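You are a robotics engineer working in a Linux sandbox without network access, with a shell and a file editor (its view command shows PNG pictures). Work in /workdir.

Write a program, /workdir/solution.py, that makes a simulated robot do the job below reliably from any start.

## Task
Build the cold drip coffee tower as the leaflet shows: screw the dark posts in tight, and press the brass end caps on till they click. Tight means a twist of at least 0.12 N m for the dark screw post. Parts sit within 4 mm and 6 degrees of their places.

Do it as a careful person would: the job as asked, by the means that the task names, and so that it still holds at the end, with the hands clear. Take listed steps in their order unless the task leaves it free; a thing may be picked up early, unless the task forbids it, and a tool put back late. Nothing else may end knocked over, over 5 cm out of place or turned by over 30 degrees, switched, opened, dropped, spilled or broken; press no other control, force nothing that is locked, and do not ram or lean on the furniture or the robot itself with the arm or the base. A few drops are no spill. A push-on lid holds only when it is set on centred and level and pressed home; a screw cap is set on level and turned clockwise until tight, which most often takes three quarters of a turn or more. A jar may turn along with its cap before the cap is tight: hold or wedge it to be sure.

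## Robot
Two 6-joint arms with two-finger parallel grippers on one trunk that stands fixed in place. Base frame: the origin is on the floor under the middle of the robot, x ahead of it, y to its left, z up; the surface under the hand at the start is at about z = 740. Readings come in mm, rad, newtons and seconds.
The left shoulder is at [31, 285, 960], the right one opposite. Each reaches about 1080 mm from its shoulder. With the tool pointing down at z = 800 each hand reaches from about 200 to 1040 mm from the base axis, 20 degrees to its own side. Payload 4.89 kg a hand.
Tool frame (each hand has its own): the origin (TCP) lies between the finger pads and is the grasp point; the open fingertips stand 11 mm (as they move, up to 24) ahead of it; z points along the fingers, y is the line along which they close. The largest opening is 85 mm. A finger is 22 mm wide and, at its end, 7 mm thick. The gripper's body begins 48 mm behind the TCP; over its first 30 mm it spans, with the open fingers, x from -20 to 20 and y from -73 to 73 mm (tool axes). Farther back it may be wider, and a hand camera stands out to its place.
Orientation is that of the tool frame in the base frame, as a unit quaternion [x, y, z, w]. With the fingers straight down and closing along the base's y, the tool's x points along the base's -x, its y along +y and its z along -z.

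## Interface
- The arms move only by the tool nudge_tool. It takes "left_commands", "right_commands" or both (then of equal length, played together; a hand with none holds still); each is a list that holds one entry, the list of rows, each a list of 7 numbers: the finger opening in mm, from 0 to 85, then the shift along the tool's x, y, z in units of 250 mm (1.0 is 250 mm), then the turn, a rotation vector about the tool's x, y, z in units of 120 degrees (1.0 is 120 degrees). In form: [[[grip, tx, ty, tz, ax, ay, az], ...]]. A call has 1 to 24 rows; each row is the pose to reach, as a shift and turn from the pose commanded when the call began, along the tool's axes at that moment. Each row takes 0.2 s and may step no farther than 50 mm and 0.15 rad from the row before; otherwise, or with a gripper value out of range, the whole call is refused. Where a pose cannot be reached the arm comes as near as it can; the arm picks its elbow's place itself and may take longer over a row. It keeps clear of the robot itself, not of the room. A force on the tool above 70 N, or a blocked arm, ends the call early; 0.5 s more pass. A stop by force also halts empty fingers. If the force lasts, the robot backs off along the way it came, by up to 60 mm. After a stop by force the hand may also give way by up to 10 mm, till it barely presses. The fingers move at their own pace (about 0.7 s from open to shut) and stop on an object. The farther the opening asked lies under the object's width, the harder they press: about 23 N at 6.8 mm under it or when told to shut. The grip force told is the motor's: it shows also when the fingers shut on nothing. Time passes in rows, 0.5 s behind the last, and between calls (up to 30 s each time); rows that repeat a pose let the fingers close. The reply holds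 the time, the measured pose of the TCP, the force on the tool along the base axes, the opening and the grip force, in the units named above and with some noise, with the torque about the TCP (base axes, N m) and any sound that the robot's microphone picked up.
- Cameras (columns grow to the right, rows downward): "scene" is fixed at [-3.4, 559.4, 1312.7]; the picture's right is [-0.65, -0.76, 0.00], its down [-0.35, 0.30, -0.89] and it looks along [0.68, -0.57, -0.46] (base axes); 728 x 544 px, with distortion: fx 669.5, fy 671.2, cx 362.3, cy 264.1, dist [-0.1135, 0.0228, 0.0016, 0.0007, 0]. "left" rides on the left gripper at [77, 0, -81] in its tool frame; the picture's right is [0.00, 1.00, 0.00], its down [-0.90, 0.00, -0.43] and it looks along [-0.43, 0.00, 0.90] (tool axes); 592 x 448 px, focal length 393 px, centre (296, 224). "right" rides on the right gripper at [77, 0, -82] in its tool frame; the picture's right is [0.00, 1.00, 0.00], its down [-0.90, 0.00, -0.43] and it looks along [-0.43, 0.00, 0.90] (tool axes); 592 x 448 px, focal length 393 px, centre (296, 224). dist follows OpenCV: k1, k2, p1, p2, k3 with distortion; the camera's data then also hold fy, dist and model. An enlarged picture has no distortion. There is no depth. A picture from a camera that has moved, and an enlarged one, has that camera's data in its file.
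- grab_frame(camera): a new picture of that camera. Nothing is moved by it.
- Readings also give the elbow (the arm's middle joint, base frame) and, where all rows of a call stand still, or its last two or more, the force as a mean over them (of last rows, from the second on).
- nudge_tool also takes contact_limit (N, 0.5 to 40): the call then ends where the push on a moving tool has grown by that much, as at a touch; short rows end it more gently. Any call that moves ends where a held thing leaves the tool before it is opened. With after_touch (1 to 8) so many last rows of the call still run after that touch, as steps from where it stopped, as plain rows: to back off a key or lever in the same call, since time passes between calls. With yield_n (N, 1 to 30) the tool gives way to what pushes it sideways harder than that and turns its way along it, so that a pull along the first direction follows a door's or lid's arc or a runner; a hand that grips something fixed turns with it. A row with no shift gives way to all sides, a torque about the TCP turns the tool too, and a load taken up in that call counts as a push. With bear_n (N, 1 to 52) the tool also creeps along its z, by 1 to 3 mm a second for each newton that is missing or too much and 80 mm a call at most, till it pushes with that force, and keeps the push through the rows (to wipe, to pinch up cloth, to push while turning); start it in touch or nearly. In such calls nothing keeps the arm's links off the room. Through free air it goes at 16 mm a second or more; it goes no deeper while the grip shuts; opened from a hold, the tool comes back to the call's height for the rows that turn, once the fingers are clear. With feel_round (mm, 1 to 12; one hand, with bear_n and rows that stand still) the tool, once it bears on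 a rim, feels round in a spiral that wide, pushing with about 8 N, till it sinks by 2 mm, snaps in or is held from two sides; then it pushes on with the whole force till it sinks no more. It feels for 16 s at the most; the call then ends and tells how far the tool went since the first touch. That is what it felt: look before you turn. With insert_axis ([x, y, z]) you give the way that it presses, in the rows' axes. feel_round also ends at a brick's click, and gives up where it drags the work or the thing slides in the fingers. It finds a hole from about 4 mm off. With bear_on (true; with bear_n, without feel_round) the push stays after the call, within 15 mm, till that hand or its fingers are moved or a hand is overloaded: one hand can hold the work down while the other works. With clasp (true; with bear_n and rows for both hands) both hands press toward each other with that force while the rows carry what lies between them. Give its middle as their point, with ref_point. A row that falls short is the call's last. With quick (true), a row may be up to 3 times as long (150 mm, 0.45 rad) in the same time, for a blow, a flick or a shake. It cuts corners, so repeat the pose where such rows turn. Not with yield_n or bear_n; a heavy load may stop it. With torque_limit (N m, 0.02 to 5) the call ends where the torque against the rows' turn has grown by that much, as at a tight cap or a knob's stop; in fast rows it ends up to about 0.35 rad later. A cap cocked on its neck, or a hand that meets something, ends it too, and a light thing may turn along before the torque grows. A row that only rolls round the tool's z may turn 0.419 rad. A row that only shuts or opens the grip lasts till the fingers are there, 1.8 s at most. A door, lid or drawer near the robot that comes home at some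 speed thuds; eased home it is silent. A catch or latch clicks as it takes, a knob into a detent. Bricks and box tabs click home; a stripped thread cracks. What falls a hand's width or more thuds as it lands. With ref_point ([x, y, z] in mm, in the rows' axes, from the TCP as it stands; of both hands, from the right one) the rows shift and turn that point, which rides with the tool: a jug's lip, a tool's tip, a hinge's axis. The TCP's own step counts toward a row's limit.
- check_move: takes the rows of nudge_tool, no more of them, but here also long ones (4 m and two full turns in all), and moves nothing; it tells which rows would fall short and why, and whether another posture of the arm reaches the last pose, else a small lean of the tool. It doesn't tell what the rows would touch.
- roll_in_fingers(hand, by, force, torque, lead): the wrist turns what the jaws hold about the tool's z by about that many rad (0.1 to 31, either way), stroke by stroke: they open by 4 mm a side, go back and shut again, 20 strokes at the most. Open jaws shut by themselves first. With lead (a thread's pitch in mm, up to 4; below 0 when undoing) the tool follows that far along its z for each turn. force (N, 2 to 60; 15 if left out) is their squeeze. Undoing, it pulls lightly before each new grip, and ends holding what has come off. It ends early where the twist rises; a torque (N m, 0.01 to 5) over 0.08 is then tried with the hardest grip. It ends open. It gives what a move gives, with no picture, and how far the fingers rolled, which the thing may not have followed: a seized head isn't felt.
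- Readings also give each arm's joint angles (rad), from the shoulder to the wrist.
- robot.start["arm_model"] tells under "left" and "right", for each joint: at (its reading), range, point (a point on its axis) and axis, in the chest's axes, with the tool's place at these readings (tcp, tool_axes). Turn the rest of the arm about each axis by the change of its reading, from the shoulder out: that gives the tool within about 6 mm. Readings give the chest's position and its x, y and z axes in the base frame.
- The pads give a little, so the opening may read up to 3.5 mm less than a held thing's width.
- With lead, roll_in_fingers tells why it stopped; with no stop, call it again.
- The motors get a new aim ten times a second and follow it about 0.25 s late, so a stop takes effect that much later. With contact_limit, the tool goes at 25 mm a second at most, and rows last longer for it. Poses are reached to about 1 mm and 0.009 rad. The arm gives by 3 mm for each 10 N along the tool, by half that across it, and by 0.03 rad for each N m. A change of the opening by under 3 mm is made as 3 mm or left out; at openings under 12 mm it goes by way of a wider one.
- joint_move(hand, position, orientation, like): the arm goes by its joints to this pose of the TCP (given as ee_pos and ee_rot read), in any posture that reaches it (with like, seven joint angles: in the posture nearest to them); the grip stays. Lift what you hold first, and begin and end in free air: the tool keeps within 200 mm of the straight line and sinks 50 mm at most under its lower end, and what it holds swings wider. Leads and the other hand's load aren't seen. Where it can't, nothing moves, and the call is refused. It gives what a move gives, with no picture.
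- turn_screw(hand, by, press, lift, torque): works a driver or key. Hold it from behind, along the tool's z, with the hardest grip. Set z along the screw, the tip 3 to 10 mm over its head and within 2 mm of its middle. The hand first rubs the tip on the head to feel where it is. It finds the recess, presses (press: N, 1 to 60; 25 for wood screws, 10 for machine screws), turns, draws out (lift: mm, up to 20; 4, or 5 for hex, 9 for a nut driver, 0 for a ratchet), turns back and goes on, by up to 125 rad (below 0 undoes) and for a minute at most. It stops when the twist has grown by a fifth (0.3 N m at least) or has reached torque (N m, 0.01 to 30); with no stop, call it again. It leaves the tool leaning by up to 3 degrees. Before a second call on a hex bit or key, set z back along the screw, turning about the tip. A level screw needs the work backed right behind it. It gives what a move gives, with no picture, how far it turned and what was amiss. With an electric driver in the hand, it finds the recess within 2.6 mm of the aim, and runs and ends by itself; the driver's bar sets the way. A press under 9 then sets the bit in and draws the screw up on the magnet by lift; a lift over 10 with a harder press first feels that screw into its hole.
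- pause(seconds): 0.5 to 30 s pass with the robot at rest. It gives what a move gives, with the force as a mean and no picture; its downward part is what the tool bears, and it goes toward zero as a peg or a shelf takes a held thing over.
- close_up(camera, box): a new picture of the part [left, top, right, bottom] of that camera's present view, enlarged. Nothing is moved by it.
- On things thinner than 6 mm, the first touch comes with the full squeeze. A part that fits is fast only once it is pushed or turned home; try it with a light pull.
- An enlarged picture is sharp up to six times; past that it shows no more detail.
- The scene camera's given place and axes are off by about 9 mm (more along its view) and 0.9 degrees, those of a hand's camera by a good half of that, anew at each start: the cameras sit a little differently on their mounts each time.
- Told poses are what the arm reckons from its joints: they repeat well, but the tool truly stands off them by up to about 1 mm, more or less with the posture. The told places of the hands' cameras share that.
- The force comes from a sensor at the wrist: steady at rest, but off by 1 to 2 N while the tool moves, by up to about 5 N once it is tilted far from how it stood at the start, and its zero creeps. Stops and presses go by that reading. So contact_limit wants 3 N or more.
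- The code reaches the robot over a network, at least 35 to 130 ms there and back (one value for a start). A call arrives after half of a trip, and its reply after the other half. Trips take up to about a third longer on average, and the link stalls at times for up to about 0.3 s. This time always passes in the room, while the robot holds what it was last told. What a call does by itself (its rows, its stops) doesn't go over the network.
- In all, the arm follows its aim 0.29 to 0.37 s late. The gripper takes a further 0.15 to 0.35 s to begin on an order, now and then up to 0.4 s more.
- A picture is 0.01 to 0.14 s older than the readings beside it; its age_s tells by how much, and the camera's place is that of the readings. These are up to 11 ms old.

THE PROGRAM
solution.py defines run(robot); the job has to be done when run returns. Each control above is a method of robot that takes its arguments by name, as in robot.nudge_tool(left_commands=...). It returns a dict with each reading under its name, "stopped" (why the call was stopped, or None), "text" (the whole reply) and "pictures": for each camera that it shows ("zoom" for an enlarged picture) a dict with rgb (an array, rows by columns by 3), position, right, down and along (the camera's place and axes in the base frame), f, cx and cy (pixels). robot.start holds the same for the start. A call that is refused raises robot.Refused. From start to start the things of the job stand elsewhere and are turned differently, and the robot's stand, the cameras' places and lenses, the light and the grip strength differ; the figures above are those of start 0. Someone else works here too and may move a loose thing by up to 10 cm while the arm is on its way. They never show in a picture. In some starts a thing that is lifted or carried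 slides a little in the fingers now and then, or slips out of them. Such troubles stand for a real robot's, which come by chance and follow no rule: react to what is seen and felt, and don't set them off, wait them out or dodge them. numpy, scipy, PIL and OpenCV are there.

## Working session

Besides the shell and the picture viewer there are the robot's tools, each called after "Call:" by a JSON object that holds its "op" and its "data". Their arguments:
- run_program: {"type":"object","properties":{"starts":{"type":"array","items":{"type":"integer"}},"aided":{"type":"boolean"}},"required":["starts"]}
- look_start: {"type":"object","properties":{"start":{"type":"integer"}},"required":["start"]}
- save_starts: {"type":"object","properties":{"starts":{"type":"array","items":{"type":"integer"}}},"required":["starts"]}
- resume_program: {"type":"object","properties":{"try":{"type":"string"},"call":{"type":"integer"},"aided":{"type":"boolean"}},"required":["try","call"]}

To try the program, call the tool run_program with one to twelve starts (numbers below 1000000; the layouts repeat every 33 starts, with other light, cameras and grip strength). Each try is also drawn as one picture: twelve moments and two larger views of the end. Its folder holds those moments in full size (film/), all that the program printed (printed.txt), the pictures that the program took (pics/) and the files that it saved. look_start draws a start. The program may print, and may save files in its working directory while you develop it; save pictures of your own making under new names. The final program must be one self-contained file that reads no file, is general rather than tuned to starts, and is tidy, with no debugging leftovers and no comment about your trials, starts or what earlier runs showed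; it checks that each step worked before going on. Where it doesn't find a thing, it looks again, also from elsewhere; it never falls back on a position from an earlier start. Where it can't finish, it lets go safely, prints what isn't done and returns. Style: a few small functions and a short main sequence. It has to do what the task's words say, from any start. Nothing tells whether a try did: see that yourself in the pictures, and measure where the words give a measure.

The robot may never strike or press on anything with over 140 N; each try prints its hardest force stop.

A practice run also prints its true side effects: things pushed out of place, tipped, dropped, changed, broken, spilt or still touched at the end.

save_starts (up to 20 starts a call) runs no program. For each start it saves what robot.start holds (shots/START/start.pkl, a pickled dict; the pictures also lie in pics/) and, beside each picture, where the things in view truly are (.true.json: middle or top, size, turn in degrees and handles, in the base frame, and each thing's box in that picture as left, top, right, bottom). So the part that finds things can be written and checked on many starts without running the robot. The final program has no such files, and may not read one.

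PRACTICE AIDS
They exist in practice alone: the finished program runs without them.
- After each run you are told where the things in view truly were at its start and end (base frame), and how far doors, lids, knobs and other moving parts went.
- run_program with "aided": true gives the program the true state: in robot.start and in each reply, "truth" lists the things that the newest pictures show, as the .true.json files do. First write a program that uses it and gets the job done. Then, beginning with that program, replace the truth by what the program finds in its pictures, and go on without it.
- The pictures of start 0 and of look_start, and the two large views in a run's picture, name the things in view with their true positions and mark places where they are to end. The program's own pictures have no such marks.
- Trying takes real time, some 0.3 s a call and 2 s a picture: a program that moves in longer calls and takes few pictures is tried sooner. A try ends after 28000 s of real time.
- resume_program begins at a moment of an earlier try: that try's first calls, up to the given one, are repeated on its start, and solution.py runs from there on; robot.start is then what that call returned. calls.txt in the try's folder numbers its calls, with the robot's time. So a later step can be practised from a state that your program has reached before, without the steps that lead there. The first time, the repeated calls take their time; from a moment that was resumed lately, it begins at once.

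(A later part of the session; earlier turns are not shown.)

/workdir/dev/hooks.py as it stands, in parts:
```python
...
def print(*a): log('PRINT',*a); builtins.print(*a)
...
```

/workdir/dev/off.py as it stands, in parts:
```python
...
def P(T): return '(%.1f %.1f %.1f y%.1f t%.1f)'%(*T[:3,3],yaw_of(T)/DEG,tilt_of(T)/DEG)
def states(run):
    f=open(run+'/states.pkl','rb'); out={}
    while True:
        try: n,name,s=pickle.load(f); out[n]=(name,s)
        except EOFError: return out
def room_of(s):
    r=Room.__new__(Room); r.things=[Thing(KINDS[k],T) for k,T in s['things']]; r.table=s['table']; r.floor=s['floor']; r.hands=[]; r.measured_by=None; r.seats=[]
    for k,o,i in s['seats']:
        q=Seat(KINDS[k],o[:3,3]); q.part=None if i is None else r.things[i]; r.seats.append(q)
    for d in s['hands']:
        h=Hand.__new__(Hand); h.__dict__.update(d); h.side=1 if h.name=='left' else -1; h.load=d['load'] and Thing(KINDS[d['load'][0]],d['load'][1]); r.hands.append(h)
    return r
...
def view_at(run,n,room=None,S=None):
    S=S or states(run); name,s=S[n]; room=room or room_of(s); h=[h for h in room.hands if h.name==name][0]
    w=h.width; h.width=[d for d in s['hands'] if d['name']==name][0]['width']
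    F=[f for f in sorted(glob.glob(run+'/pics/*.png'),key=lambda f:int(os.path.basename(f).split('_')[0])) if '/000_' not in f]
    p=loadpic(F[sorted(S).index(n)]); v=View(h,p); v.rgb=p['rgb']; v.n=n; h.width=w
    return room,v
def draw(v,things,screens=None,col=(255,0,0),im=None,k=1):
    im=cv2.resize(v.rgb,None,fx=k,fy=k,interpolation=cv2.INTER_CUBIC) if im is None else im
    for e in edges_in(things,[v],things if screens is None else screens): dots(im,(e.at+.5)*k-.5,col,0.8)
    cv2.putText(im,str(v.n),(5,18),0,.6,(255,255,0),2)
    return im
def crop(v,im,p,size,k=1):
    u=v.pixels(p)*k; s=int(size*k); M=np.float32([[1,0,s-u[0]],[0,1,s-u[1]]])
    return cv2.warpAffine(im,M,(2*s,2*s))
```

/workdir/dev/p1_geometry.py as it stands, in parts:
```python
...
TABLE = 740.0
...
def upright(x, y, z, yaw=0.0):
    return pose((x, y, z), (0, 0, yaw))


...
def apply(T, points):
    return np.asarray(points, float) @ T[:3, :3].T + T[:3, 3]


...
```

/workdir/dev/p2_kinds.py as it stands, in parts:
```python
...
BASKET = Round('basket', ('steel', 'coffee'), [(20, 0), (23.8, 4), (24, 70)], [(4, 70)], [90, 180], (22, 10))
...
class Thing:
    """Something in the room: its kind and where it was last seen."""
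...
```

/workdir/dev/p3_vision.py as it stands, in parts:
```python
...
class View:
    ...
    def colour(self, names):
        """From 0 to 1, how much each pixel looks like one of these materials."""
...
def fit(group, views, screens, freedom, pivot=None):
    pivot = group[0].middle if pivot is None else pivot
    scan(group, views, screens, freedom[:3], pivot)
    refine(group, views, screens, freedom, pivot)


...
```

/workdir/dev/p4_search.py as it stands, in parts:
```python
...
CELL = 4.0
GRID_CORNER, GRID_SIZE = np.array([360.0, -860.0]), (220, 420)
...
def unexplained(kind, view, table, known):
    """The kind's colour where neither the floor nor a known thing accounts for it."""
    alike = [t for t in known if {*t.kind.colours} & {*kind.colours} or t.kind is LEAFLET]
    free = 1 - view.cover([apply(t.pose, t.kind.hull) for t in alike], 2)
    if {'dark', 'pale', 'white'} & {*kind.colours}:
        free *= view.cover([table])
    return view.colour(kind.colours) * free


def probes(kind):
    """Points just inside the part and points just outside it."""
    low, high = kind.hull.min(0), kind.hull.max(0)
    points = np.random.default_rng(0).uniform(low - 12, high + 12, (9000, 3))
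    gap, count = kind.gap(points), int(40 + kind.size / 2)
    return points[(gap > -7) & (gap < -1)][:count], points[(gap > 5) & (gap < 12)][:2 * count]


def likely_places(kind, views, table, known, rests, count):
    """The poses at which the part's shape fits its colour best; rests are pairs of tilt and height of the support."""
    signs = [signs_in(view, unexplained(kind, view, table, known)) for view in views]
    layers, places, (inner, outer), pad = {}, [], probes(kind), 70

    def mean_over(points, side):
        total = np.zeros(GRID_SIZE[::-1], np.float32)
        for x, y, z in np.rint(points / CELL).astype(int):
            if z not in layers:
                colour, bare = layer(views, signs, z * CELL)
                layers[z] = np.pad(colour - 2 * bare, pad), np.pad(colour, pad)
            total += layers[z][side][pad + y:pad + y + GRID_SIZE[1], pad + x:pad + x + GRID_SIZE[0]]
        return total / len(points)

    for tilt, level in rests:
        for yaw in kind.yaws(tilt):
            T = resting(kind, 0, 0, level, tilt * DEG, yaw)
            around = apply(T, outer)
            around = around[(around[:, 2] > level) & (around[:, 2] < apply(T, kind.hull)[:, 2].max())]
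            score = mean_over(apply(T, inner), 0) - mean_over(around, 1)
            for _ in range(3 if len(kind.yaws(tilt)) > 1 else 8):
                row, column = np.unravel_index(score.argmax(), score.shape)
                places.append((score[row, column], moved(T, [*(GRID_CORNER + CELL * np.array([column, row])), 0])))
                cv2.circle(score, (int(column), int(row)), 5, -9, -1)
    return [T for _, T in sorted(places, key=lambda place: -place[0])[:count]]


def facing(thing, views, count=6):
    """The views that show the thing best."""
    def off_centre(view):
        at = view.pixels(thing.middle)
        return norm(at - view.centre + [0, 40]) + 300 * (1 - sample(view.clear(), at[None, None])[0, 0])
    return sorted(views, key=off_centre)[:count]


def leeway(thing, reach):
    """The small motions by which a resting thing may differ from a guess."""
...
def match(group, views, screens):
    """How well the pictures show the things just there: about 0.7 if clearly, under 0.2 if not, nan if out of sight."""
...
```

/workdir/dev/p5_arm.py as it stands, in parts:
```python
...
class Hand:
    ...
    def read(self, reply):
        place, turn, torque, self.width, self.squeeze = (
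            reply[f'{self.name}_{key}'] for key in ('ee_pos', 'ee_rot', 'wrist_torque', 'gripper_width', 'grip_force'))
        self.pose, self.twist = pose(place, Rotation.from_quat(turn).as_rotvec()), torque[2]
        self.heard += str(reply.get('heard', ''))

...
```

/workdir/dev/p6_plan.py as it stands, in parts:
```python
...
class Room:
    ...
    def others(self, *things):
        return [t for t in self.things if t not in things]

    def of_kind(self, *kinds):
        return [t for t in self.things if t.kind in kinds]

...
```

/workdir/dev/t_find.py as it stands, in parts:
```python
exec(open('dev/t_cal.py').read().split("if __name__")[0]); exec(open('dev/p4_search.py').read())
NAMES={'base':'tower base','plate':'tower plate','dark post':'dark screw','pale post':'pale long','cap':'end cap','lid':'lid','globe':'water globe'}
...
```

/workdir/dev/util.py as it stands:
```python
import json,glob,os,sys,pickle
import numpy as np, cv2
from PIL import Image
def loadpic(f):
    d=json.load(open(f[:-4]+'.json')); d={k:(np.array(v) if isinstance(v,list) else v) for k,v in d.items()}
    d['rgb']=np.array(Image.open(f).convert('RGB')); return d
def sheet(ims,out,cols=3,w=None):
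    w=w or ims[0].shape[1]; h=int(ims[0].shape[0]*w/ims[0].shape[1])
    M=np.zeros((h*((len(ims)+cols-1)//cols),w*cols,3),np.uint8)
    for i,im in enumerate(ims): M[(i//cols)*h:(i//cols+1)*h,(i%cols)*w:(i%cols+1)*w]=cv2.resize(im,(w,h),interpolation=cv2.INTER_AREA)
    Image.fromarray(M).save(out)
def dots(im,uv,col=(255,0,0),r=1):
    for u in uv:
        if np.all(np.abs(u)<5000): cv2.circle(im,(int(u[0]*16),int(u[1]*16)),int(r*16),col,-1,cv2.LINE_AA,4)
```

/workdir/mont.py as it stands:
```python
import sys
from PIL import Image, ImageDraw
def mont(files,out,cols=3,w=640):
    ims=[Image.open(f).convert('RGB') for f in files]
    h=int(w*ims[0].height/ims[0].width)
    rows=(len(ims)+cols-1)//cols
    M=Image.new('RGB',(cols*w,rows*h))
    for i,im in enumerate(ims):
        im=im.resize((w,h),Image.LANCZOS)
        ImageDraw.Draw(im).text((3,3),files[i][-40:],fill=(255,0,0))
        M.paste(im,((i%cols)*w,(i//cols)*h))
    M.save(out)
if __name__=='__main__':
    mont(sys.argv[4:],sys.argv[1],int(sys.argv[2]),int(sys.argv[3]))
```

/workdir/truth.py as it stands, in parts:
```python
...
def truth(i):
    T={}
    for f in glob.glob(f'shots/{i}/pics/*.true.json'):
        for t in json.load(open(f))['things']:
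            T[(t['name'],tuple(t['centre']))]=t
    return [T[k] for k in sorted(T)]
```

```bash
cd /workdir; cat dev/p7_task.py
```

```text
# ---------------------------------------------------------------- looking round

def sweep(room, again=False):
    """Pictures of the whole table, each hand taking its own side; again, they are taken from other places."""
    rows = [(x, y) for x, ys in ((550, (330, 550, 110)), (760, (110, 330, 550)), (970, (550, 330, 110))) for y in ys]
    views = []
    for hand in sorted(room.hands, key=lambda h: abs(h.pose[1, 3])):
        make_way(room, hand)
        hand.set_grip(85)
        for k, (x, y) in enumerate(rows):
            point = np.array([x - 60 * again, hand.side * (y - 110 * again), TABLE])
            views += look(room, hand, point, 470, 35 * DEG * ((k + again) % 3 - 1))
    return views


def lacking(room, kinds):
    return [kind for k, kind in enumerate(kinds) if kinds[:k].count(kind) >= len(room.of_kind(kind))]


def search(room, views, kinds):
    """Finds the things that are not known yet, with more pictures where these don't show them."""
    for again in (False, True):
        if again and lacking(room, kinds):
            views += sweep(room, again)
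        hints = [room.goal(seat) for seat in room.seats if room.of_kind(BASE) and seat.part not in room.things]
        for kind in lacking(room, kinds):
            thing = find(kind, views, room.table, room.things, hints[:1])
            room.things += [thing] if thing else []


def taken_by(hand, views):
    return [view for view in views if view.hand is hand]


def first_survey(room):
    """Learns the cameras' colours and mounts, the table's extent and where everything is."""
    views = sweep(room)
    for hand in room.hands:
        hand.table_tint = table_tint(taken_by(hand, views))
    room.table = table_top(views)
    for hand in room.hands:
        own = taken_by(hand, views)
        plate = best_of(PLATE, likely_places(PLATE, own, room.table, [], PLATE.rests, 20), own, [])[1]
        calibrate(hand, own, [plate] if plate else [], [])
    search(room, views, BOARDS)
    if lacking(room, BOARDS):
        raise Trouble('the base and the plates are not all in sight')
    for hand in room.hands:
        calibrate(hand, taken_by(hand, views), room.of_kind(BASE, PLATE), room.things)
    room.table = table_top(views)
    search(room, views, KIT)
    room.things += [Thing(BATTEN, plate.pose @ pose((x, 0, -14))) for plate in room.of_kind(PLATE) for x in (-50, 50)]
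    room.floor = TABLE
    for hand in room.hands[::-1]:
        make_way(room, hand)
        plate = max(room.of_kind(PLATE), key=lambda t: hand.side * t.middle[1])
        for yaw in (-110, -40, 40, 110):
            views += look(room, hand, plate.middle, 240, yaw * DEG)
        calibrate(hand, taken_by(hand, views), room.of_kind(BASE, PLATE), room.things)
    recheck(room, views)


def recheck(room, views):
    """Refits everything to the pictures, and forgets what is no longer where it was."""
    tower = room.tower()
    if tower and follow(tower, facing(tower[0], views), room.things, sliding(12, 10 * DEG)) < SEEN:
        room.things.remove(tower[0])
        base = find(BASE, views, room.table, room.others(*tower), [])
        room.things += [base] if base else []
        for seat in room.seats:
            if base and seat.part in tower:
                seat.part.pose = room.goal(seat)
    for thing in room.others(*room.of_kind(BATTEN, BASE)):
        near = facing(thing, views)
        if thing in tower:
            gone = thing.kind.colours[0] != 'glass' and match([thing], near, room.things) < SEEN / 2
        else:
            gone = follow([thing], near, room.things, leeway(thing, 8)) < SEEN
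        if gone:
            room.things.remove(thing)
    room.measured_by = None


def survey(room):
    views = sweep(room)
    recheck(room, views)
    search(room, views, KIT)


def measure_tower(room, hand, views, screens, reach):
    """Fits the tower to pictures of this hand; gives the match."""
    tower = room.tower()
    plain = [thing for thing in tower if thing.kind in (BASE, PLATE, DARK_POST, PALE_POST)]
    before = tower[0].pose
    score = follow(plain, views, screens, sliding(reach, reach / 2 * DEG))
    for thing in tower:
        if thing not in plain:
            thing.pose = tower[0].pose @ inv(before) @ thing.pose
    room.measured_by = hand if score > SEEN else room.measured_by
    return score


def inspect_tower(room, hand):
    make_way(room, hand)
    top = max(thing.pose[2, 3] for thing in room.tower() if thing.kind in (BASE, PLATE))
    views = look(room, hand, np.r_[room.tower()[0].middle[:2], top + 10], 340)
    if measure_tower(room, hand, views, room.things, 8) < SEEN:
        raise Trouble('the tower is not where it was')


def inspect_load(hand, view):
    """Finds how the part truly lies in the fingers; gives it as it stands in the room."""
    part = Thing(hand.load.kind, view.tool @ hand.load.pose)
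    across, axis, none = view.tool[:3, 1], part.pose[:3, 2], np.zeros(3)
    ahead = np.cross(across, axis)
    freedom = np.array([[*14 * axis, *none], [*4 * ahead, *none], [*none, *6 * DEG * across],
                        [*0.7 * across, *none], [*none, *0.5 * DEG * ahead], [*none, *0.5 * DEG * axis]])
    follow([part], [view], [], freedom, apply(view.tool, (0, 0, 8)))
    hand.load.pose = inv(view.tool) @ part.pose
    return part


# ---------------------------------------------------------------- handling

PITCH, THREAD, TIGHT = 1.25, 8.0, 0.2     # the dark posts' thread: mm a turn, length, and N m to reach
CARRIERS = {BASKET: FUNNEL, SCREEN: BASKET, LID: GLOBE}
SIDESTEPS = [(0, 0), (0, 0), (1.5, 1.5), (-1.5, -1.5), (1.5, -1.5), (-1.5, 1.5), (3, 0), (-3, 0), (0, 3), (0, -3)]


def reach_for(room, plan):
    """Brings the open fingers round the part, having seen from near that it is there."""
    hand, thing, expected = plan.hand, plan.thing, plan.thing.pose
    make_way(room, hand)
    hand.set_grip(min(plan.hold.width + SPARE, 85))
    travel(room, hand, backed(plan.pick))
    if not follow([thing], [hand.picture()], room.things, leeway(thing, 7)) > SEEN:
        raise Trouble(f'the {thing.kind.name} is not where it was')
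    aim = thing.pose @ inv(expected) @ plan.pick
    hand.move(backed(aim, 45), 1.0, step=15)
    hand.glide(aim, 4, contact_limit=8)
    if norm(hand.pose[:3, 3] - aim[:3, 3]) > 4:
        raise Trouble(f'the fingers met something on their way to the {thing.kind.name}')


def pick_up(room, plan):
    hand, thing = plan.hand, plan.thing
    reach_for(room, plan)
    hand.set_grip(plan.hold.width - SQUEEZE)
    if hand.squeeze < 1 or abs(hand.width - plan.hold.width) > 5:
        raise Trouble(f'the fingers did not close on the {thing.kind.name}')
    room.things.remove(thing)
    hand.load, hand.came_from = Thing(thing.kind, inv(plan.hold.tool)), raised(hand.pose, plan.lift)
    hand.move(hand.came_from, step=6)


def aim_at(hand, goal):
    """The pose of the tool, turned as little as may be, that puts the part in the fingers at the goal."""
    part = hand.pose @ hand.load.pose
    spin = yaw_of(inv(goal) @ part)
    spin -= wrap(spin, np.pi) if hand.load.kind is PLATE else 0
    return goal @ upright(0, 0, 0, spin) @ inv(hand.load.pose)


def lower(hand, aim):
    """Goes down till the part bears on something; gives how far above the aim that is."""
    for _ in range(2):
        if hand.pose[2, 3] < aim[2, 3] + 8 or not hand.glide(raised(aim, 5), 3, contact_limit=6):
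            if not hand.glide(raised(aim, -7), 1.2, contact_limit=5):
                return -np.inf
        if hand.pose[2, 3] < aim[2, 3] + 2:
            break
    return hand.pose[2, 3] - aim[2, 3]


def release(room, hand):
    """Opens the fingers and backs away; gives the part that was in them."""
    part = hand.load and Thing(hand.load.kind, hand.pose @ hand.load.pose)
    room.things += [part] if part else []
    hand.load = None
    hand.set_grip(min(hand.width + SPARE, 85))
    hand.glide(backed(hand.pose), 8, contact_limit=15)
    return part


def put_down(room, hand, above):
    """Takes the part to that pose, sets it down on what is beneath and lets go."""
    travel(room, hand, above)
    hand.glide(raised(above, -150), 3, contact_limit=5)
    release(room, hand)


def screw_tight(hand, foot, stroke):
    """Turns the post that stands between the fingers clockwise, stroke by stroke, till it is tight."""
    start, turned, slack = hand.pose, 0.0, hand.twist

    def at(angle):
        return pose(foot - UP * min(PITCH * (turned + angle) / (2 * np.pi), THREAD)) @ upright(0, 0, 0, -angle) @ pose(-foot) @ start

    angles = np.linspace(0, stroke, int(stroke / 0.13) + 2)[1:]
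    while turned < 1.5 * 2 * np.pi * THREAD / PITCH:
        hand.grip = 0.0
        stopped = hand.play([hand.pose] + [at(a) for a in angles], torque_limit=TIGHT)
        if abs(hand.width - 22) > 3:
            raise Trouble('the post is no longer between the fingers')
        for _ in range(12 * stopped):
            if hand.twist - slack > TIGHT:
                return
            hand.play([pose(foot) @ upright(0, 0, 0, -0.04) @ pose(-foot) @ hand.pose])
        angle = wrap(yaw_of(start) - yaw_of(hand.pose) - stroke / 2) + stroke / 2
        back = [raised(at(a), -PITCH * (angle - a) / (2 * np.pi)) for a in np.linspace(angle, 0, len(angles) + 2)[1:]]
        hand.grip = 33.0
        hand.play([hand.pose] + back)
        turned, slack = turned + angle, hand.twist
    raise Trouble('the post does not get tight')


def press_home(hand):
    """Presses the cap down till it clicks; tells whether it did."""
    hand.set_grip(0)
    for force in (14, 24):
        if 'snap' not in hand.heard and 'click' not in hand.heard:
            hand.glide(raised(hand.pose, -14), 0.8, contact_limit=force)
    return 'snap' in hand.heard or 'click' in hand.heard


def seat_goal(room, seat, view, screens):
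    """Where the part belongs: in the mouth of the part below it if it has one, else at its place over the base."""
    goal = room.goal(seat)
    for below in room.of_kind(CARRIERS.get(seat.kind)):
        follow([below], [view], screens, sliding(2.5))
        goal = moved(goal, [*(below.middle - goal[:3, 3])[:2], 0])
    return goal


def fit_in(room, plan, seat):
    """Lowers the held part into its seat; where it catches, tries again a little to the side."""
    hand, start = plan.hand, THREAD * (seat.kind is DARK_POST)
    travel(room, hand, raised(plan.place, plan.drop))
    for shift in SIDESTEPS:
        view = hand.picture()
        screens = room.things + [inspect_load(hand, view)]
        if measure_tower(room, hand, [view], screens, 4) < SEEN:
            raise Trouble('the tower is not where it was')
        goal = seat_goal(room, seat, view, screens)
        aim = aim_at(hand, moved(goal, [*shift, start]))
        hand.move(raised(aim, plan.drop - start), 0.6, step=6)
        hand.heard = ''
        high = lower(hand, aim)
        if press_home(hand) if seat.kind is CAP and -4 < high < 7 else -4 < high < 2.5:
            return goal
        hand.move(raised(aim, plan.drop - start), step=6)
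    raise Trouble(f'the {seat.kind.name} does not go into its place')


def install(room, plan, seat):
    """Brings one part to its seat, makes it fast and sees that it is there."""
    hand = plan.hand
    if room.measured_by is not hand:
        inspect_tower(room, hand)
    goal = room.goal(seat)
    if seat.kind is DARK_POST and norm(plan.thing.middle - apply(goal, DARK_POST.middle)) < THREAD + 2:
        reach_for(room, plan._replace(pick=moved(plan.place, plan.thing.pose[:3, 3] - goal[:3, 3])))
        part = plan.thing
    else:
        pick_up(room, plan)
        goal = fit_in(room, plan, seat)
        part, hand.load = Thing(seat.kind, hand.pose @ hand.load.pose), None
        room.things.append(part)
    if seat.kind is DARK_POST:
        screw_tight(hand, part.pose[:3, 3], plan.stroke)
    release(room, hand)
    part.pose, view = goal, hand.picture()
    measure_tower(room, hand, [view], room.things, 5)
    if follow([part], [view], room.things, sliding(5)) < SEEN or norm((part.pose - room.goal(seat))[:2, 3]) > 4:
        raise Trouble(f'the {seat.kind.name} is not seen in its place')
    seat.part = part
    if seat.kind in (DARK_POST, PALE_POST, CAP):
        part.pose = room.goal(seat)


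def stopovers(room, thing):
    """Poses in which the part may be set down for a while: on its holder or upright first, then less and less so."""
    kind, things = thing.kind, room.others(thing)
    yield from (T for T in perches(kind, room.others(*room.tower()))
                if all(norm(t.middle - apply(T, kind.middle)) > 40 for t in things if t.kind.tilts[1:]))
    spots = np.array([(x, y, TABLE + 45) for x in np.arange(room.table[:, 0].min() + 70, 850, 30) for y in range(-480, 481, 30)])
    room_at = np.min([t.gap(spots) for t in things] + [norm(spots - room.tower()[0].middle) - 130], 0)
    merit, best = np.minimum(room_at, 110) - 0.06 * norm(spots - [620, 0, TABLE]), []
    for spot in spots[np.argsort(-merit)]:
        best += [spot] if len(best) < 4 and all(norm(spot - other) > 120 for other in best) else []
    tilts = [0] * (kind is not DARK_POST) + ([30, 60] if kind in (SCREEN, LID) else [90])
    for tilt, (x, y, _) in product(tilts, best):
        for yaw in (180, 120, 240, 60, 300, 0) if tilt else (0,):
            yield resting(kind, x, y, TABLE, tilt * DEG, yaw * DEG)


def set_aside(room, thing, goal=None):
    """Moves the part to a place that is out of the way and, given a goal, a better start for it; tells whether it did."""
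    for spot in stopovers(room, thing) if thing.kind is not PLATE else ():
        plan = best_plan(room, [thing], spot)
        if plan and (goal is None or tilt_of(spot) < tilt_of(thing.pose) - 1
                     or best_plan(room, [Thing(thing.kind, spot)], goal, thing.kind is DARK_POST)):
            pick_up(room, plan)
            travel(room, plan.hand, raised(plan.place, plan.drop))
            inspect_load(plan.hand, plan.hand.picture())
            aim = aim_at(plan.hand, spot)
            plan.hand.move(raised(aim, plan.drop), 1.0, step=6)
            lower(plan.hand, aim)
            release(room, plan.hand)
            return True
    return False


def advance(room, seat):
    """One move towards filling the seat: clears the tower, or puts a part in, or lays one where it is easier to take."""
    tower, goal = room.tower(), room.goal(seat)
    loose = [t for t in room.others(*tower) if t.kind is seat.kind]
    for thing in room.others(*tower, *loose):
        on_tower = BASE.gap(apply(inv(tower[0].pose), thing.middle) * [1, 1, 0]) <= 0
        if on_tower and isinstance(thing.kind, Round) and set_aside(room, thing):
            return
    if not loose:
        raise Trouble(f'no {seat.kind.name} is to be found')
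    at_hand = [t for t in loose if norm((t.pose - goal)[:2, 3]) < 25]
    plan = best_plan(room, at_hand or loose, goal, seat.kind is DARK_POST)
    if plan:
        install(room, plan, seat)
    elif not any(set_aside(room, thing, goal) for thing in loose):
        raise Trouble(f'the {seat.kind.name} can not be brought to its place')


def clear_hands(room):
    """Puts back what a hand still holds and draws the hands away."""
    for hand in room.hands:
        if hand.load:
            hand.glide(raised(hand.pose, 40), 6)
            put_down(room, hand, hand.came_from)
        elif room.clearance(hand, hand.pose[None], hand_balls(hand.width), room.things)[0] < 20:
            release(room, hand)


def build(room):
    """Fills the seats in their order; after any trouble it looks at the whole table again."""
    base = room.of_kind(BASE)[0].pose
    room.seats = [Seat(kind, (x, y, z)) for kind, places, z in STEPS
                  for x, y in sorted(places, key=lambda place: -apply(base, [*place, 0])[0])]
    tries, upset = Counter(), False
    while True:
        seat = next((seat for seat in room.seats if seat.part not in room.things), None)
        if seat is None or tries[seat] == 8:
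            return
        tries[seat] += 1
        try:
            if upset:
                clear_hands(room)
                survey(room)
                upset = False
            elif room.of_kind(BASE):
                advance(room, seat)
            else:
                raise Trouble('the base is not to be found')
        except Trouble as trouble:
            print(f'Trouble: {trouble}.')
            upset = True


def run(robot):
    room = Room(robot)
    try:
        first_survey(room)
        build(room)
        clear_hands(room)
        for hand in room.hands:
            park(room, hand)
    except Trouble as trouble:
        print(f'Stopped: {trouble}.')
    missing = [seat.kind.name for seat in room.seats if seat.part not in room.things]
    print('The tower is built.' if room.seats and not missing else f'Not built in: {", ".join(missing) or "anything"}.')
```

```bash
cd /workdir; cat dev/hooks.py dev/off.py dev/t_survey.py dev/t_holds.py dev/x_survey.py truth.py; ls worlds runs | head -150
```

```text
# ================= dev hooks =================
import builtins, time, pickle, functools, traceback, os
_t0=time.time(); _S={'t':0,'pic':0,'room':None,'calls':0}
def log(*a):
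    builtins.print('[%4.0f|%4.0f|c%d]'%(time.time()-_t0,_S['t'],_S['calls']),*a,file=open('log.txt','a'))
def print(*a): log('PRINT',*a); builtins.print(*a)
def P(T): return '(%.1f %.1f %.1f y%.1f t%.1f)'%(*T[:3,3],yaw_of(T)/DEG,tilt_of(T)/DEG)
def Q(h,T): q=h.config(T); return '(%.1f %.1f %.1f y%.0f t%.0f)'%(*q[:3],q[3]/DEG,q[4]/DEG)
def wrapf(name,fmt,owner=None):
    f=getattr(owner,name) if owner else globals()[name]
    def g(*a,**k):
        t=time.process_time(); r=f(*a,**k); m=fmt(r,*a,**k)
        if m: log(name,m,'%.1fs'%(time.process_time()-t) if time.process_time()-t>1 else '')
        return r
    setattr(owner,name,g) if owner else globals().__setitem__(name,g)
_read=Hand.read
def _rd(s,r): _read(s,r); _S['t']=r['t']; s.last=r
Hand.read=_rd
_play=Hand.play
def _pl(s,poses,**k):
    _S['calls']+=1
    try: return _play(s,poses,**k)
    finally:
        r=s.last
        log('  play',s.name[0],len(poses),k or '',Q(s,s.pose),'err',(s.pose-poses[-1])[:3,3].round(1),'g%.0f w%.1f sq%.0f'%(s.grip,s.width,s.squeeze),r[s.name+'_ft_force'],'tw',s.twist,r.get('heard') or '',(r['stopped'] or '')[-60:])
Hand.play=_pl
KINDS={k.name:k for k in KIT+[BATTEN]}
def snap(room): return dict(things=[(t.kind.name,t.pose) for t in room.things],tower=[room.things.index(t) for t in room.tower()],table=room.table,floor=room.floor,
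    seats=[(s.kind.name,s.offset,room.things.index(s.part) if s.part in room.things else None) for s in room.seats],
    hands=[dict(name=h.name,mount=h.mount,mount_error=h.mount_error,table_tint=h.table_tint,width=h.width,grip=h.grip,pose=h.pose,load=h.load and (h.load.kind.name,h.load.pose)) for h in room.hands])
_pic=Hand.picture
def _pi(s):
    _S['calls']+=1; v=_pic(s); v.n=_S['calls']; log('  picture',s.name,v.n)
    pickle.dump((v.n,s.name,snap(_S['room'])),open('states.pkl','ab')); return v
Hand.picture=_pi
_ri=Room.__init__
def _rinit(s,r): _ri(s,r); _S['room']=s
Room.__init__=_rinit
_follow=follow
def follow(group,views,screens,freedom,pivot=None):
    b=group[0].pose; r=_follow(group,views,screens,freedom,pivot); a=group[0].pose
    log(' follow',group[0].kind.name,len(group),'views',len(views),'score %.2f'%r,'moved',(apply(a,group[0].kind.middle)-apply(b,group[0].kind.middle)).round(1),(turn_of(a@inv(b))/DEG).round(1),P(a)); return r
wrapf('find',lambda r,kind,views,table,known,hints=():kind.name+' '+(P(r.pose)+' %.2f'%match([r],facing(r,views),known) if r else 'NONE'))
wrapf('calibrate',lambda r,h,*a:'%s %s %s'%(h.name,h.mount_error[:3,3].round(1),(turn_of(h.mount_error)/DEG).round(2)))
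wrapf('best_plan',lambda p,room,parts,goal,*a:parts[0].kind.name+(' cost %.1f %s w%.0f hc%.1f from %s pick %s lift %d place %s drop %d stroke %.1f'%(p.cost,p.hand.name,p.hold.width,p.hold.cost,P(p.thing.pose),Q(p.hand,p.pick),p.lift,Q(p.hand,p.place),p.drop,p.stroke) if p else ' NONE'))
wrapf('lower',lambda r,*a:'high %.1f'%r)
wrapf('press_home',lambda r,*a:str(r))
wrapf('screw_tight',lambda r,h,*a:'done twist %.2f'%h.twist)
wrapf('install',lambda r,room,plan,seat:'DONE '+seat.kind.name+' '+P(seat.part.pose))
wrapf('set_aside',lambda r,room,t,*a:t.kind.name+' '+str(r))
_run=run
def run(robot):
    try: (globals().get('DEVRUN') or _run)(robot)
    except BaseException: log(traceback.format_exc()); raise
import glob,sys,time
for m in sorted(glob.glob('/workdir/dev/p[1-7]_*.py')): exec(compile(open(m).read(),m,'exec'))
exec(open('/workdir/dev/util.py').read())
sys.path.insert(0,'/workdir'); from truth import truth
KINDS={k.name:k for k in KIT+[BATTEN]}
def P(T): return '(%.1f %.1f %.1f y%.1f t%.1f)'%(*T[:3,3],yaw_of(T)/DEG,tilt_of(T)/DEG)
def states(run):
    f=open(run+'/states.pkl','rb'); out={}
    while True:
        try: n,name,s=pickle.load(f); out[n]=(name,s)
        except EOFError: return out
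def room_of(s):
    r=Room.__new__(Room); r.things=[Thing(KINDS[k],T) for k,T in s['things']]; r.table=s['table']; r.floor=s['floor']; r.hands=[]; r.measured_by=None; r.seats=[]
    for k,o,i in s['seats']:
        q=Seat(KINDS[k],o[:3,3]); q.part=None if i is None else r.things[i]; r.seats.append(q)
    for d in s['hands']:
        h=Hand.__new__(Hand); h.__dict__.update(d); h.side=1 if h.name=='left' else -1; h.load=d['load'] and Thing(KINDS[d['load'][0]],d['load'][1]); r.hands.append(h)
    return r
def picfile(run,n):
    S=sorted(states(run)); F=[f for f in sorted(glob.glob(run+'/pics/*.png'),key=lambda f:int(os.path.basename(f).split('_')[0])) if '/000_' not in f]
    return F[S.index(n)]
def view_at(run,n,room=None,S=None):
    S=S or states(run); name,s=S[n]; room=room or room_of(s); h=[h for h in room.hands if h.name==name][0]
    w=h.width; h.width=[d for d in s['hands'] if d['name']==name][0]['width']
    F=[f for f in sorted(glob.glob(run+'/pics/*.png'),key=lambda f:int(os.path.basename(f).split('_')[0])) if '/000_' not in f]
    p=loadpic(F[sorted(S).index(n)]); v=View(h,p); v.rgb=p['rgb']; v.n=n; h.width=w
    return room,v
def draw(v,things,screens=None,col=(255,0,0),im=None,k=1):
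    im=cv2.resize(v.rgb,None,fx=k,fy=k,interpolation=cv2.INTER_CUBIC) if im is None else im
    for e in edges_in(things,[v],things if screens is None else screens): dots(im,(e.at+.5)*k-.5,col,0.8)
    cv2.putText(im,str(v.n),(5,18),0,.6,(255,255,0),2)
    return im
def crop(v,im,p,size,k=1):
    u=v.pixels(p)*k; s=int(size*k); M=np.float32([[1,0,s-u[0]],[0,1,s-u[1]]])
    return cv2.warpAffine(im,M,(2*s,2*s))
exec(open('/workdir/dev/off.py').read())
NAMES={'base':'tower base','plate':'tower plate','dark post':'dark screw','pale post':'pale long','cap':'end cap','lid':'lid','globe':'water globe'}
def cmp(t,T):
    c=[x for x in T if NAMES.get(t.kind.name,t.kind.name) in x['name']]
    if not c or t.kind in (CAP,DARK_POST): return ''
    d=min((t.middle-x['centre'] for x in c),key=norm)
    return '' if norm(d)<3.5 else '!%.0f'%norm(d)
for run in sys.argv[1:]:
    s=int(run.split('start')[1]); S=states(run); ns=sorted(S); room=room_of(S[ns[0]][1]); t0=time.time()
    V=[view_at(run,n,room,S)[1] for n in ns if S[n][1]['floor']>TABLE]; C=[view_at(run,n,room,S)[1] for n in ns if S[n][1]['floor']==TABLE][:8]
    calls=[V[:18],V[18:]]
    sweep=lambda room,again=False: (print('AGAIN') if again else None) or (calls.pop(0) if calls else [])
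    look=lambda room,hand,*a: [C.pop(0)] if C else []
    make_way=lambda *a:0
    first_survey(room); T=truth(s%33)
    print(s,'%.0fs'%(time.time()-t0),[k.name for k in lacking(room,KIT)],' '.join('%s%.0f%s'%(t.kind.name[:3],100*match([t],facing(t,V[:18]),room.things),cmp(t,T)) for t in room.things if t.kind is not BATTEN),flush=True)
    pickle.dump(dict(S[ns[0]][1],things=[(t.kind.name,t.pose) for t in room.things],table=room.table,floor=TABLE,hands=[dict(d,mount_error=h.mount_error,table_tint=h.table_tint) for d,h in zip(S[ns[0]][1]['hands'],room.hands)]),open(f'/workdir/worlds/{s%33}.pkl','wb'))
    sheet([draw(v,room.things) for v in V[:18]],f'pics/f{s}.png',5,384)
import glob
for m in sorted(glob.glob('/workdir/dev/p[1-6]_*.py')): exec(open(m).read())
import time
for k in (DARK_POST,PALE_POST,CARAFE,FUNNEL,BASKET,SCREEN,CAP,GLOBE,LID,PLATE):
    t=time.time(); Hs=holds(k); tl=[round(np.arctan2(h.tool[0,2],-h.tool[2,2])/DEG) for h in Hs]
    print(k.name,len(Hs),'%.1fs'%(time.time()-t),{a:'%.1f/w%.0f'%min((h.cost,h.width) for h,b in zip(Hs,tl) if b==a) for a in sorted(set(tl)) if a%30==0 or abs(a)<61})
T=upright(570.9,171.5,1019.9)@DOWN
c,r,s,roll=arm_posture(1,T[None]); print(c[0,10],roll)
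c,r,s,roll=arm_posture(1,(upright(570.9,171.5,1019.9,1.0)@DOWN)[None]); print(roll)
def DEVRUN(robot):
    room=Room(robot); first_survey(room); pickle.dump(snap(room),open('world.pkl','wb'))
import pickle,json,glob
def truth(i):
    T={}
    for f in glob.glob(f'shots/{i}/pics/*.true.json'):
        for t in json.load(open(f))['things']:
            T[(t['name'],tuple(t['centre']))]=t
    return [T[k] for k in sorted(T)]
runs:
001_start0
004_start3
005_start4
006_start5
007_start100
007_start101
007_start102
007_start103
007_start104
007_start105
007_start106
007_start107
007_start108
007_start109
007_start110
007_start111
008_start4
009_start4
010_start4
011_start4
012_start4
013_start1
013_start10
013_start18
013_start2
013_start23
013_start4
013_start6
013_start9
014_start10
014_start2
014_start23
014_start4
015_start10
015_start23
015_start37
015_start4
016_start0
016_start10
016_start15
016_start20

worlds:
0.pkl
10.pkl
15.pkl
20.pkl
```

View /workdir/start0/pics/000_scene.png

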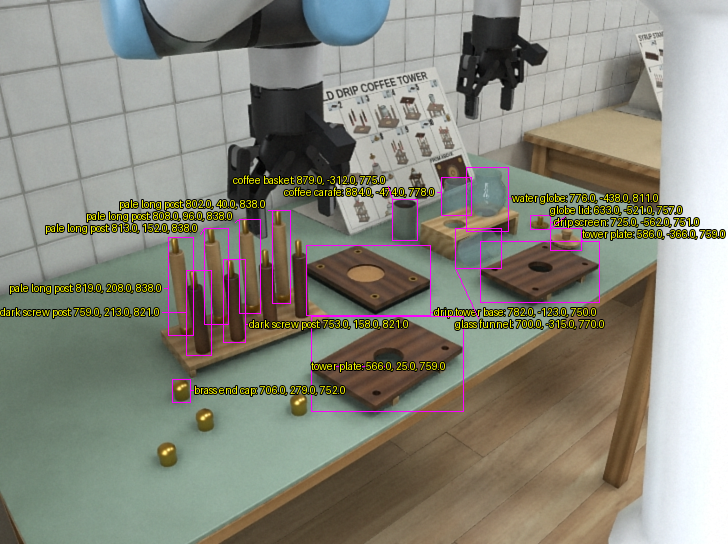

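View /workdir/pics/f0.png

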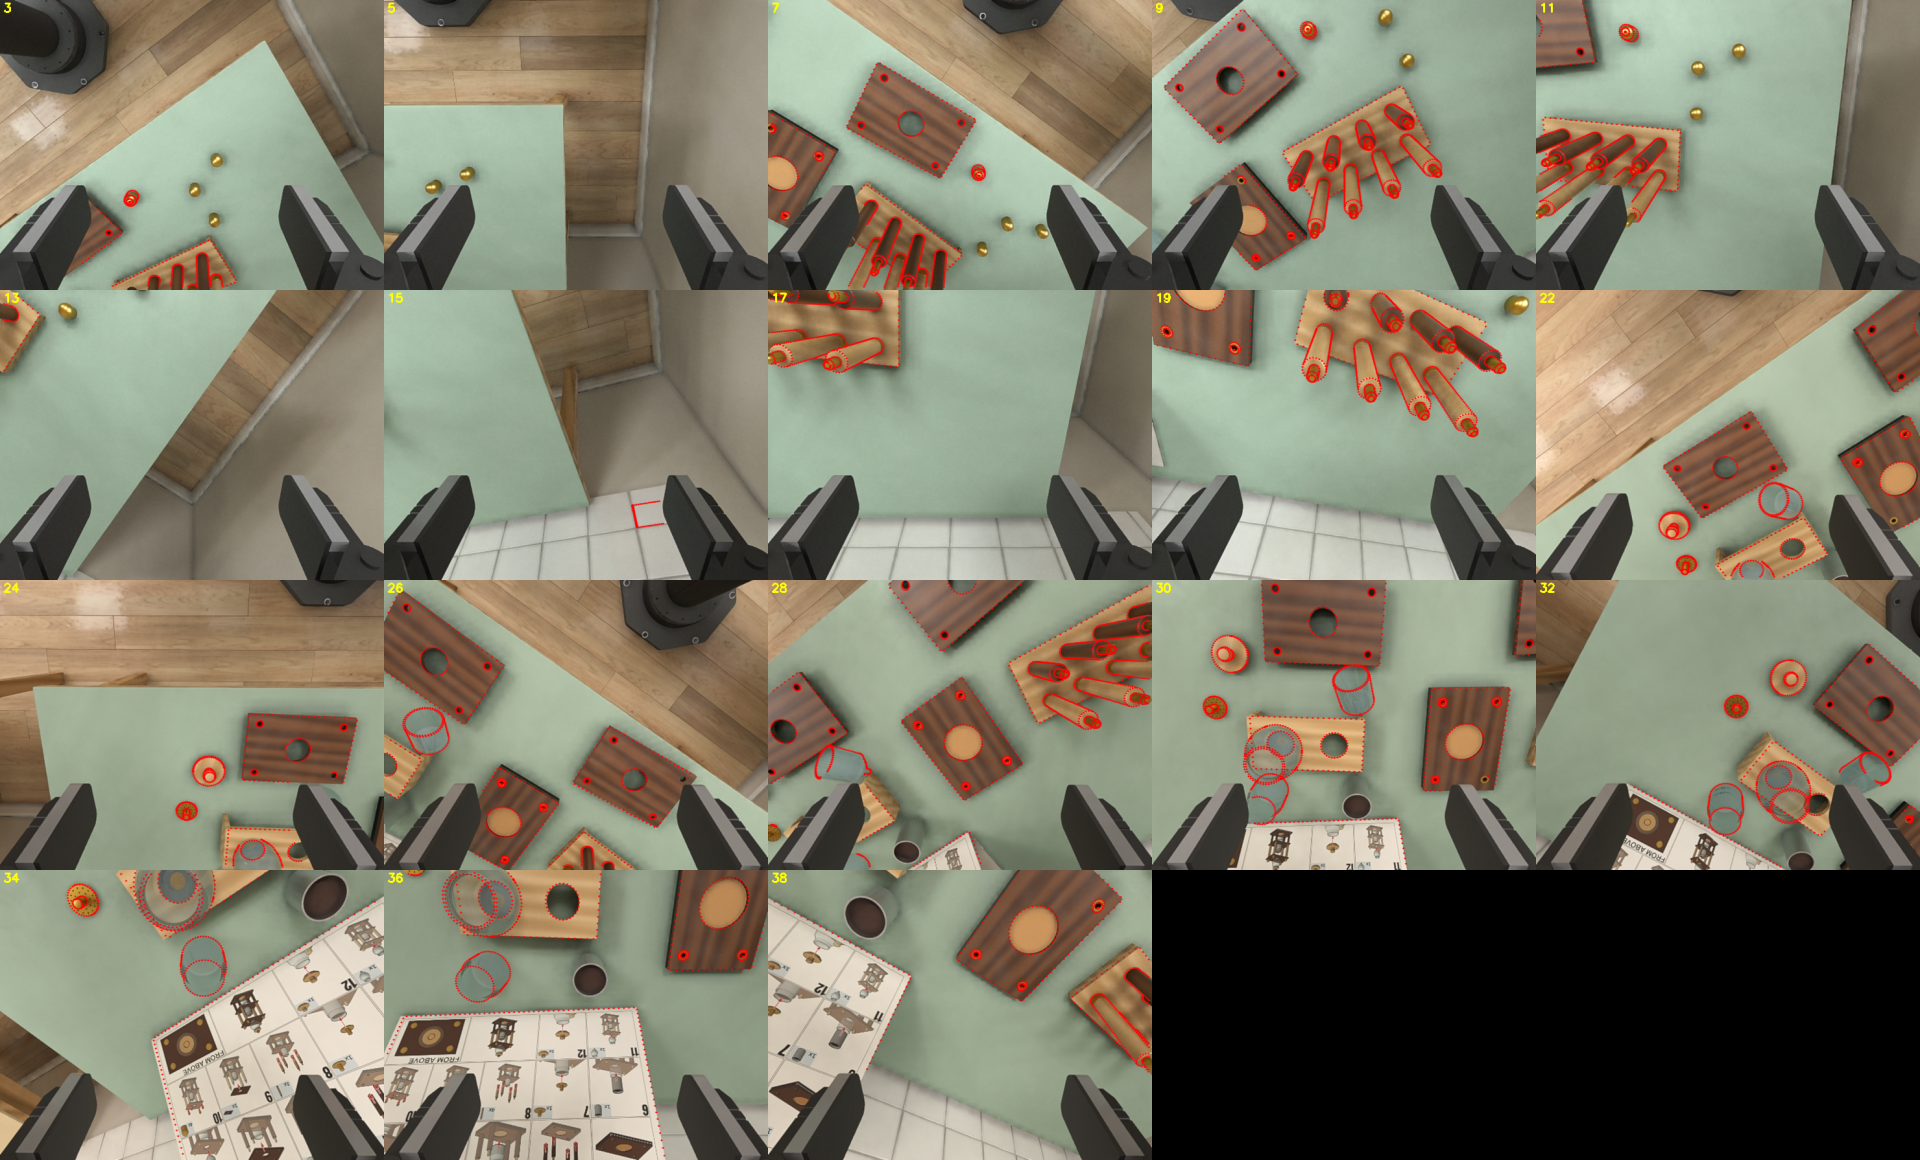

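```bash
cd /workdir; python - <<'E'
import re
p='dev/p4_search.py'; s=open(p).read()
s=s.replace("if {'dark', 'pale', 'white'} & {*kind.colours}:","if {'dark', 'pale', 'white', 'steel'} & {*kind.colours}:")
s=s.replace("""    layers, places, (inner, outer), pad = {}, [], probes(kind), 70
""","""    layers, places, (inner, outer), pad = {}, [], probes(kind), 70
    on_table = cv2.fillConvexPoly(np.zeros(GRID_SIZE[::-1]), np.int32((table[:, :2] - GRID_CORNER) / CELL), 1)
    on_table = ndimage.binary_dilation(on_table, iterations=4)
""")
s=s.replace("score = mean_over(apply(T, inner), 0) - mean_over(around, 1)","score = np.where(on_table, mean_over(apply(T, inner), 0) - mean_over(around, 1), -9)")
open(p,'w').write(s)
E
(python dev/t_survey.py runs/016_start0 runs/016_start10 & python dev/t_survey.py runs/016_start15 runs/016_start20; wait)
```

```text
15 69s [] pla93 pla93 bas87 lea89 rac92 dar73 pal78 dar71 pal74 dar70 pal76 dar67 pal71 sta71 bas53!202 car74 glo62 fun59 lid83 scr92 cap57 cap52 cap54 cap58
AGAIN
0 142s ['globe'] pla92 pla81 bas90 lea85 rac86 dar72 pal77 dar69 pal72 dar61 pal68 dar59 pal73 sta65 bas28!172 car75 fun66 lid83 scr94 cap51 cap60 cap60 cap67
20 80s [] pla93 pla96 bas92 lea79 rac86 dar77 pal76 dar75 pal78 dar71 pal76 dar72 pal81 sta66 bas46!433 car71 glo59 fun52 lid85 scr92 cap63 cap64 cap60 cap67
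10 59s [] pla91 pla91 bas81 lea43 rac81 dar76 pal76 dar69 pal76 dar65 pal76 dar72 pal77 sta72 bas50!592 car73 glo55 fun58 lid85 scr88 cap61 cap61 cap60 cap56
```

```bash
cd /workdir; cat > dev/t_b.py <<'E'
exec(open('/workdir/dev/off.py').read())
import pickle
for run in sys.argv[1:]:
    s=int(run.split('start')[1]); S=states(run); ns=sorted(S); room=room_of(pickle.load(open(f'worlds/{s%33}.pkl','rb')))
    V=[view_at(run,n,room,S)[1] for n in ns if S[n][1]['floor']>TABLE][:18]
    tb=[x for x in truth(s%33) if 'basket' in x['name']][0]
    print(s,tb['centre'],[P(t.pose) for t in room.of_kind(BASKET)])
    known=room.others(*room.of_kind(BASKET))
    t=Thing(BASKET,upright(*tb['centre'][:2],TABLE)); near=facing(t,V); fit([t],near,known,leeway(t,5)); print(' true match',match([t],near,known),P(t.pose))
    L=likely_places(BASKET,V,room.table,known,BASKET.rests,20); print([tuple(T[:2,3].round()) for T in L])
    ims=[]
    for v in near[:4]:
        ims.append(crop(v,draw(v,[t],known),t.middle,70))
        ims.append(crop(v,np.dstack([255*v.colour(('steel',)),255*v.colour(('table',)),255*v.colour(('coffee',))]).astype(np.uint8),t.middle,70))
    sheet(ims,f'pics/b{s}.png',8,200)
E
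python dev/t_b.py runs/016_start0 runs/016_start10 runs/016_start15 runs/016_start20; python mont.py pics/b.png 1 1600 pics/b0.png pics/b10.png pics/b15.png pics/b20.png
```

```text
0 [879.0, -312.0, 775.0] ['(775.7 -439.5 791.5 y0.0 t0.0)']
 true match 0.574469406183731 (879.1 -312.1 740.0 y0.0 t0.0)
[(np.float64(564.0), np.float64(-420.0)), (np.float64(776.0), np.float64(-436.0)), (np.float64(524.0), np.float64(88.0)), (np.float64(708.0), np.float64(-116.0)), (np.float64(740.0), np.float64(-164.0)), (np.float64(828.0), np.float64(-132.0)), (np.float64(548.0), np.float64(-316.0)), (np.float64(776.0), np.float64(-404.0))]
10 [612.0, -476.0, 775.0] ['(1135.7 -139.2 761.4 y2.8 t91.3)']
 true match 0.5051171710475214 (611.8 -476.2 739.9 y0.0 t0.0)
[(np.float64(884.0), np.float64(-68.0)), (np.float64(1096.0), np.float64(-144.0)), (np.float64(600.0), np.float64(-364.0)), (np.float64(756.0), np.float64(-84.0)), (np.float64(1120.0), np.float64(-144.0)), (np.float64(580.0), np.float64(-368.0)), (np.float64(764.0), np.float64(-112.0)), (np.float64(1076.0), np.float64(-140.0))]
15 [896.0, -207.0, 775.0] ['(1038.0 -112.3 755.4 y-11.9 t90.0)']
 true match 0.4379340878137032 (896.3 -207.8 739.6 y0.0 t0.0)
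[(np.float64(1056.0), np.float64(-108.0)), (np.float64(720.0), np.float64(-12.0)), (np.float64(560.0), np.float64(-264.0)), (np.float64(1084.0), np.float64(-112.0)), (np.float64(1096.0), np.float64(-492.0)), (np.float64(712.0), np.float64(-32.0)), (np.float64(612.0), np.float64(264.0)), (np.float64(1052.0), np.float64(-496.0))]
20 [859.0, -412.0, 775.0] ['(675.9 -22.6 856.0 y180.0 t180.0)']
 true match 0.5290361847421784 (859.8 -412.0 740.6 y0.0 t0.0)
[(np.float64(672.0), np.float64(-28.0)), (np.float64(696.0), np.float64(4.0)), (np.float64(732.0), np.float64(-12.0)), (np.float64(724.0), np.float64(-56.0)), (np.float64(664.0), np.float64(-48.0)), (np.float64(1184.0), np.float64(-112.0)), (np.float64(692.0), np.float64(-20.0)), (np.float64(660.0), np.float64(-292.0))]
```

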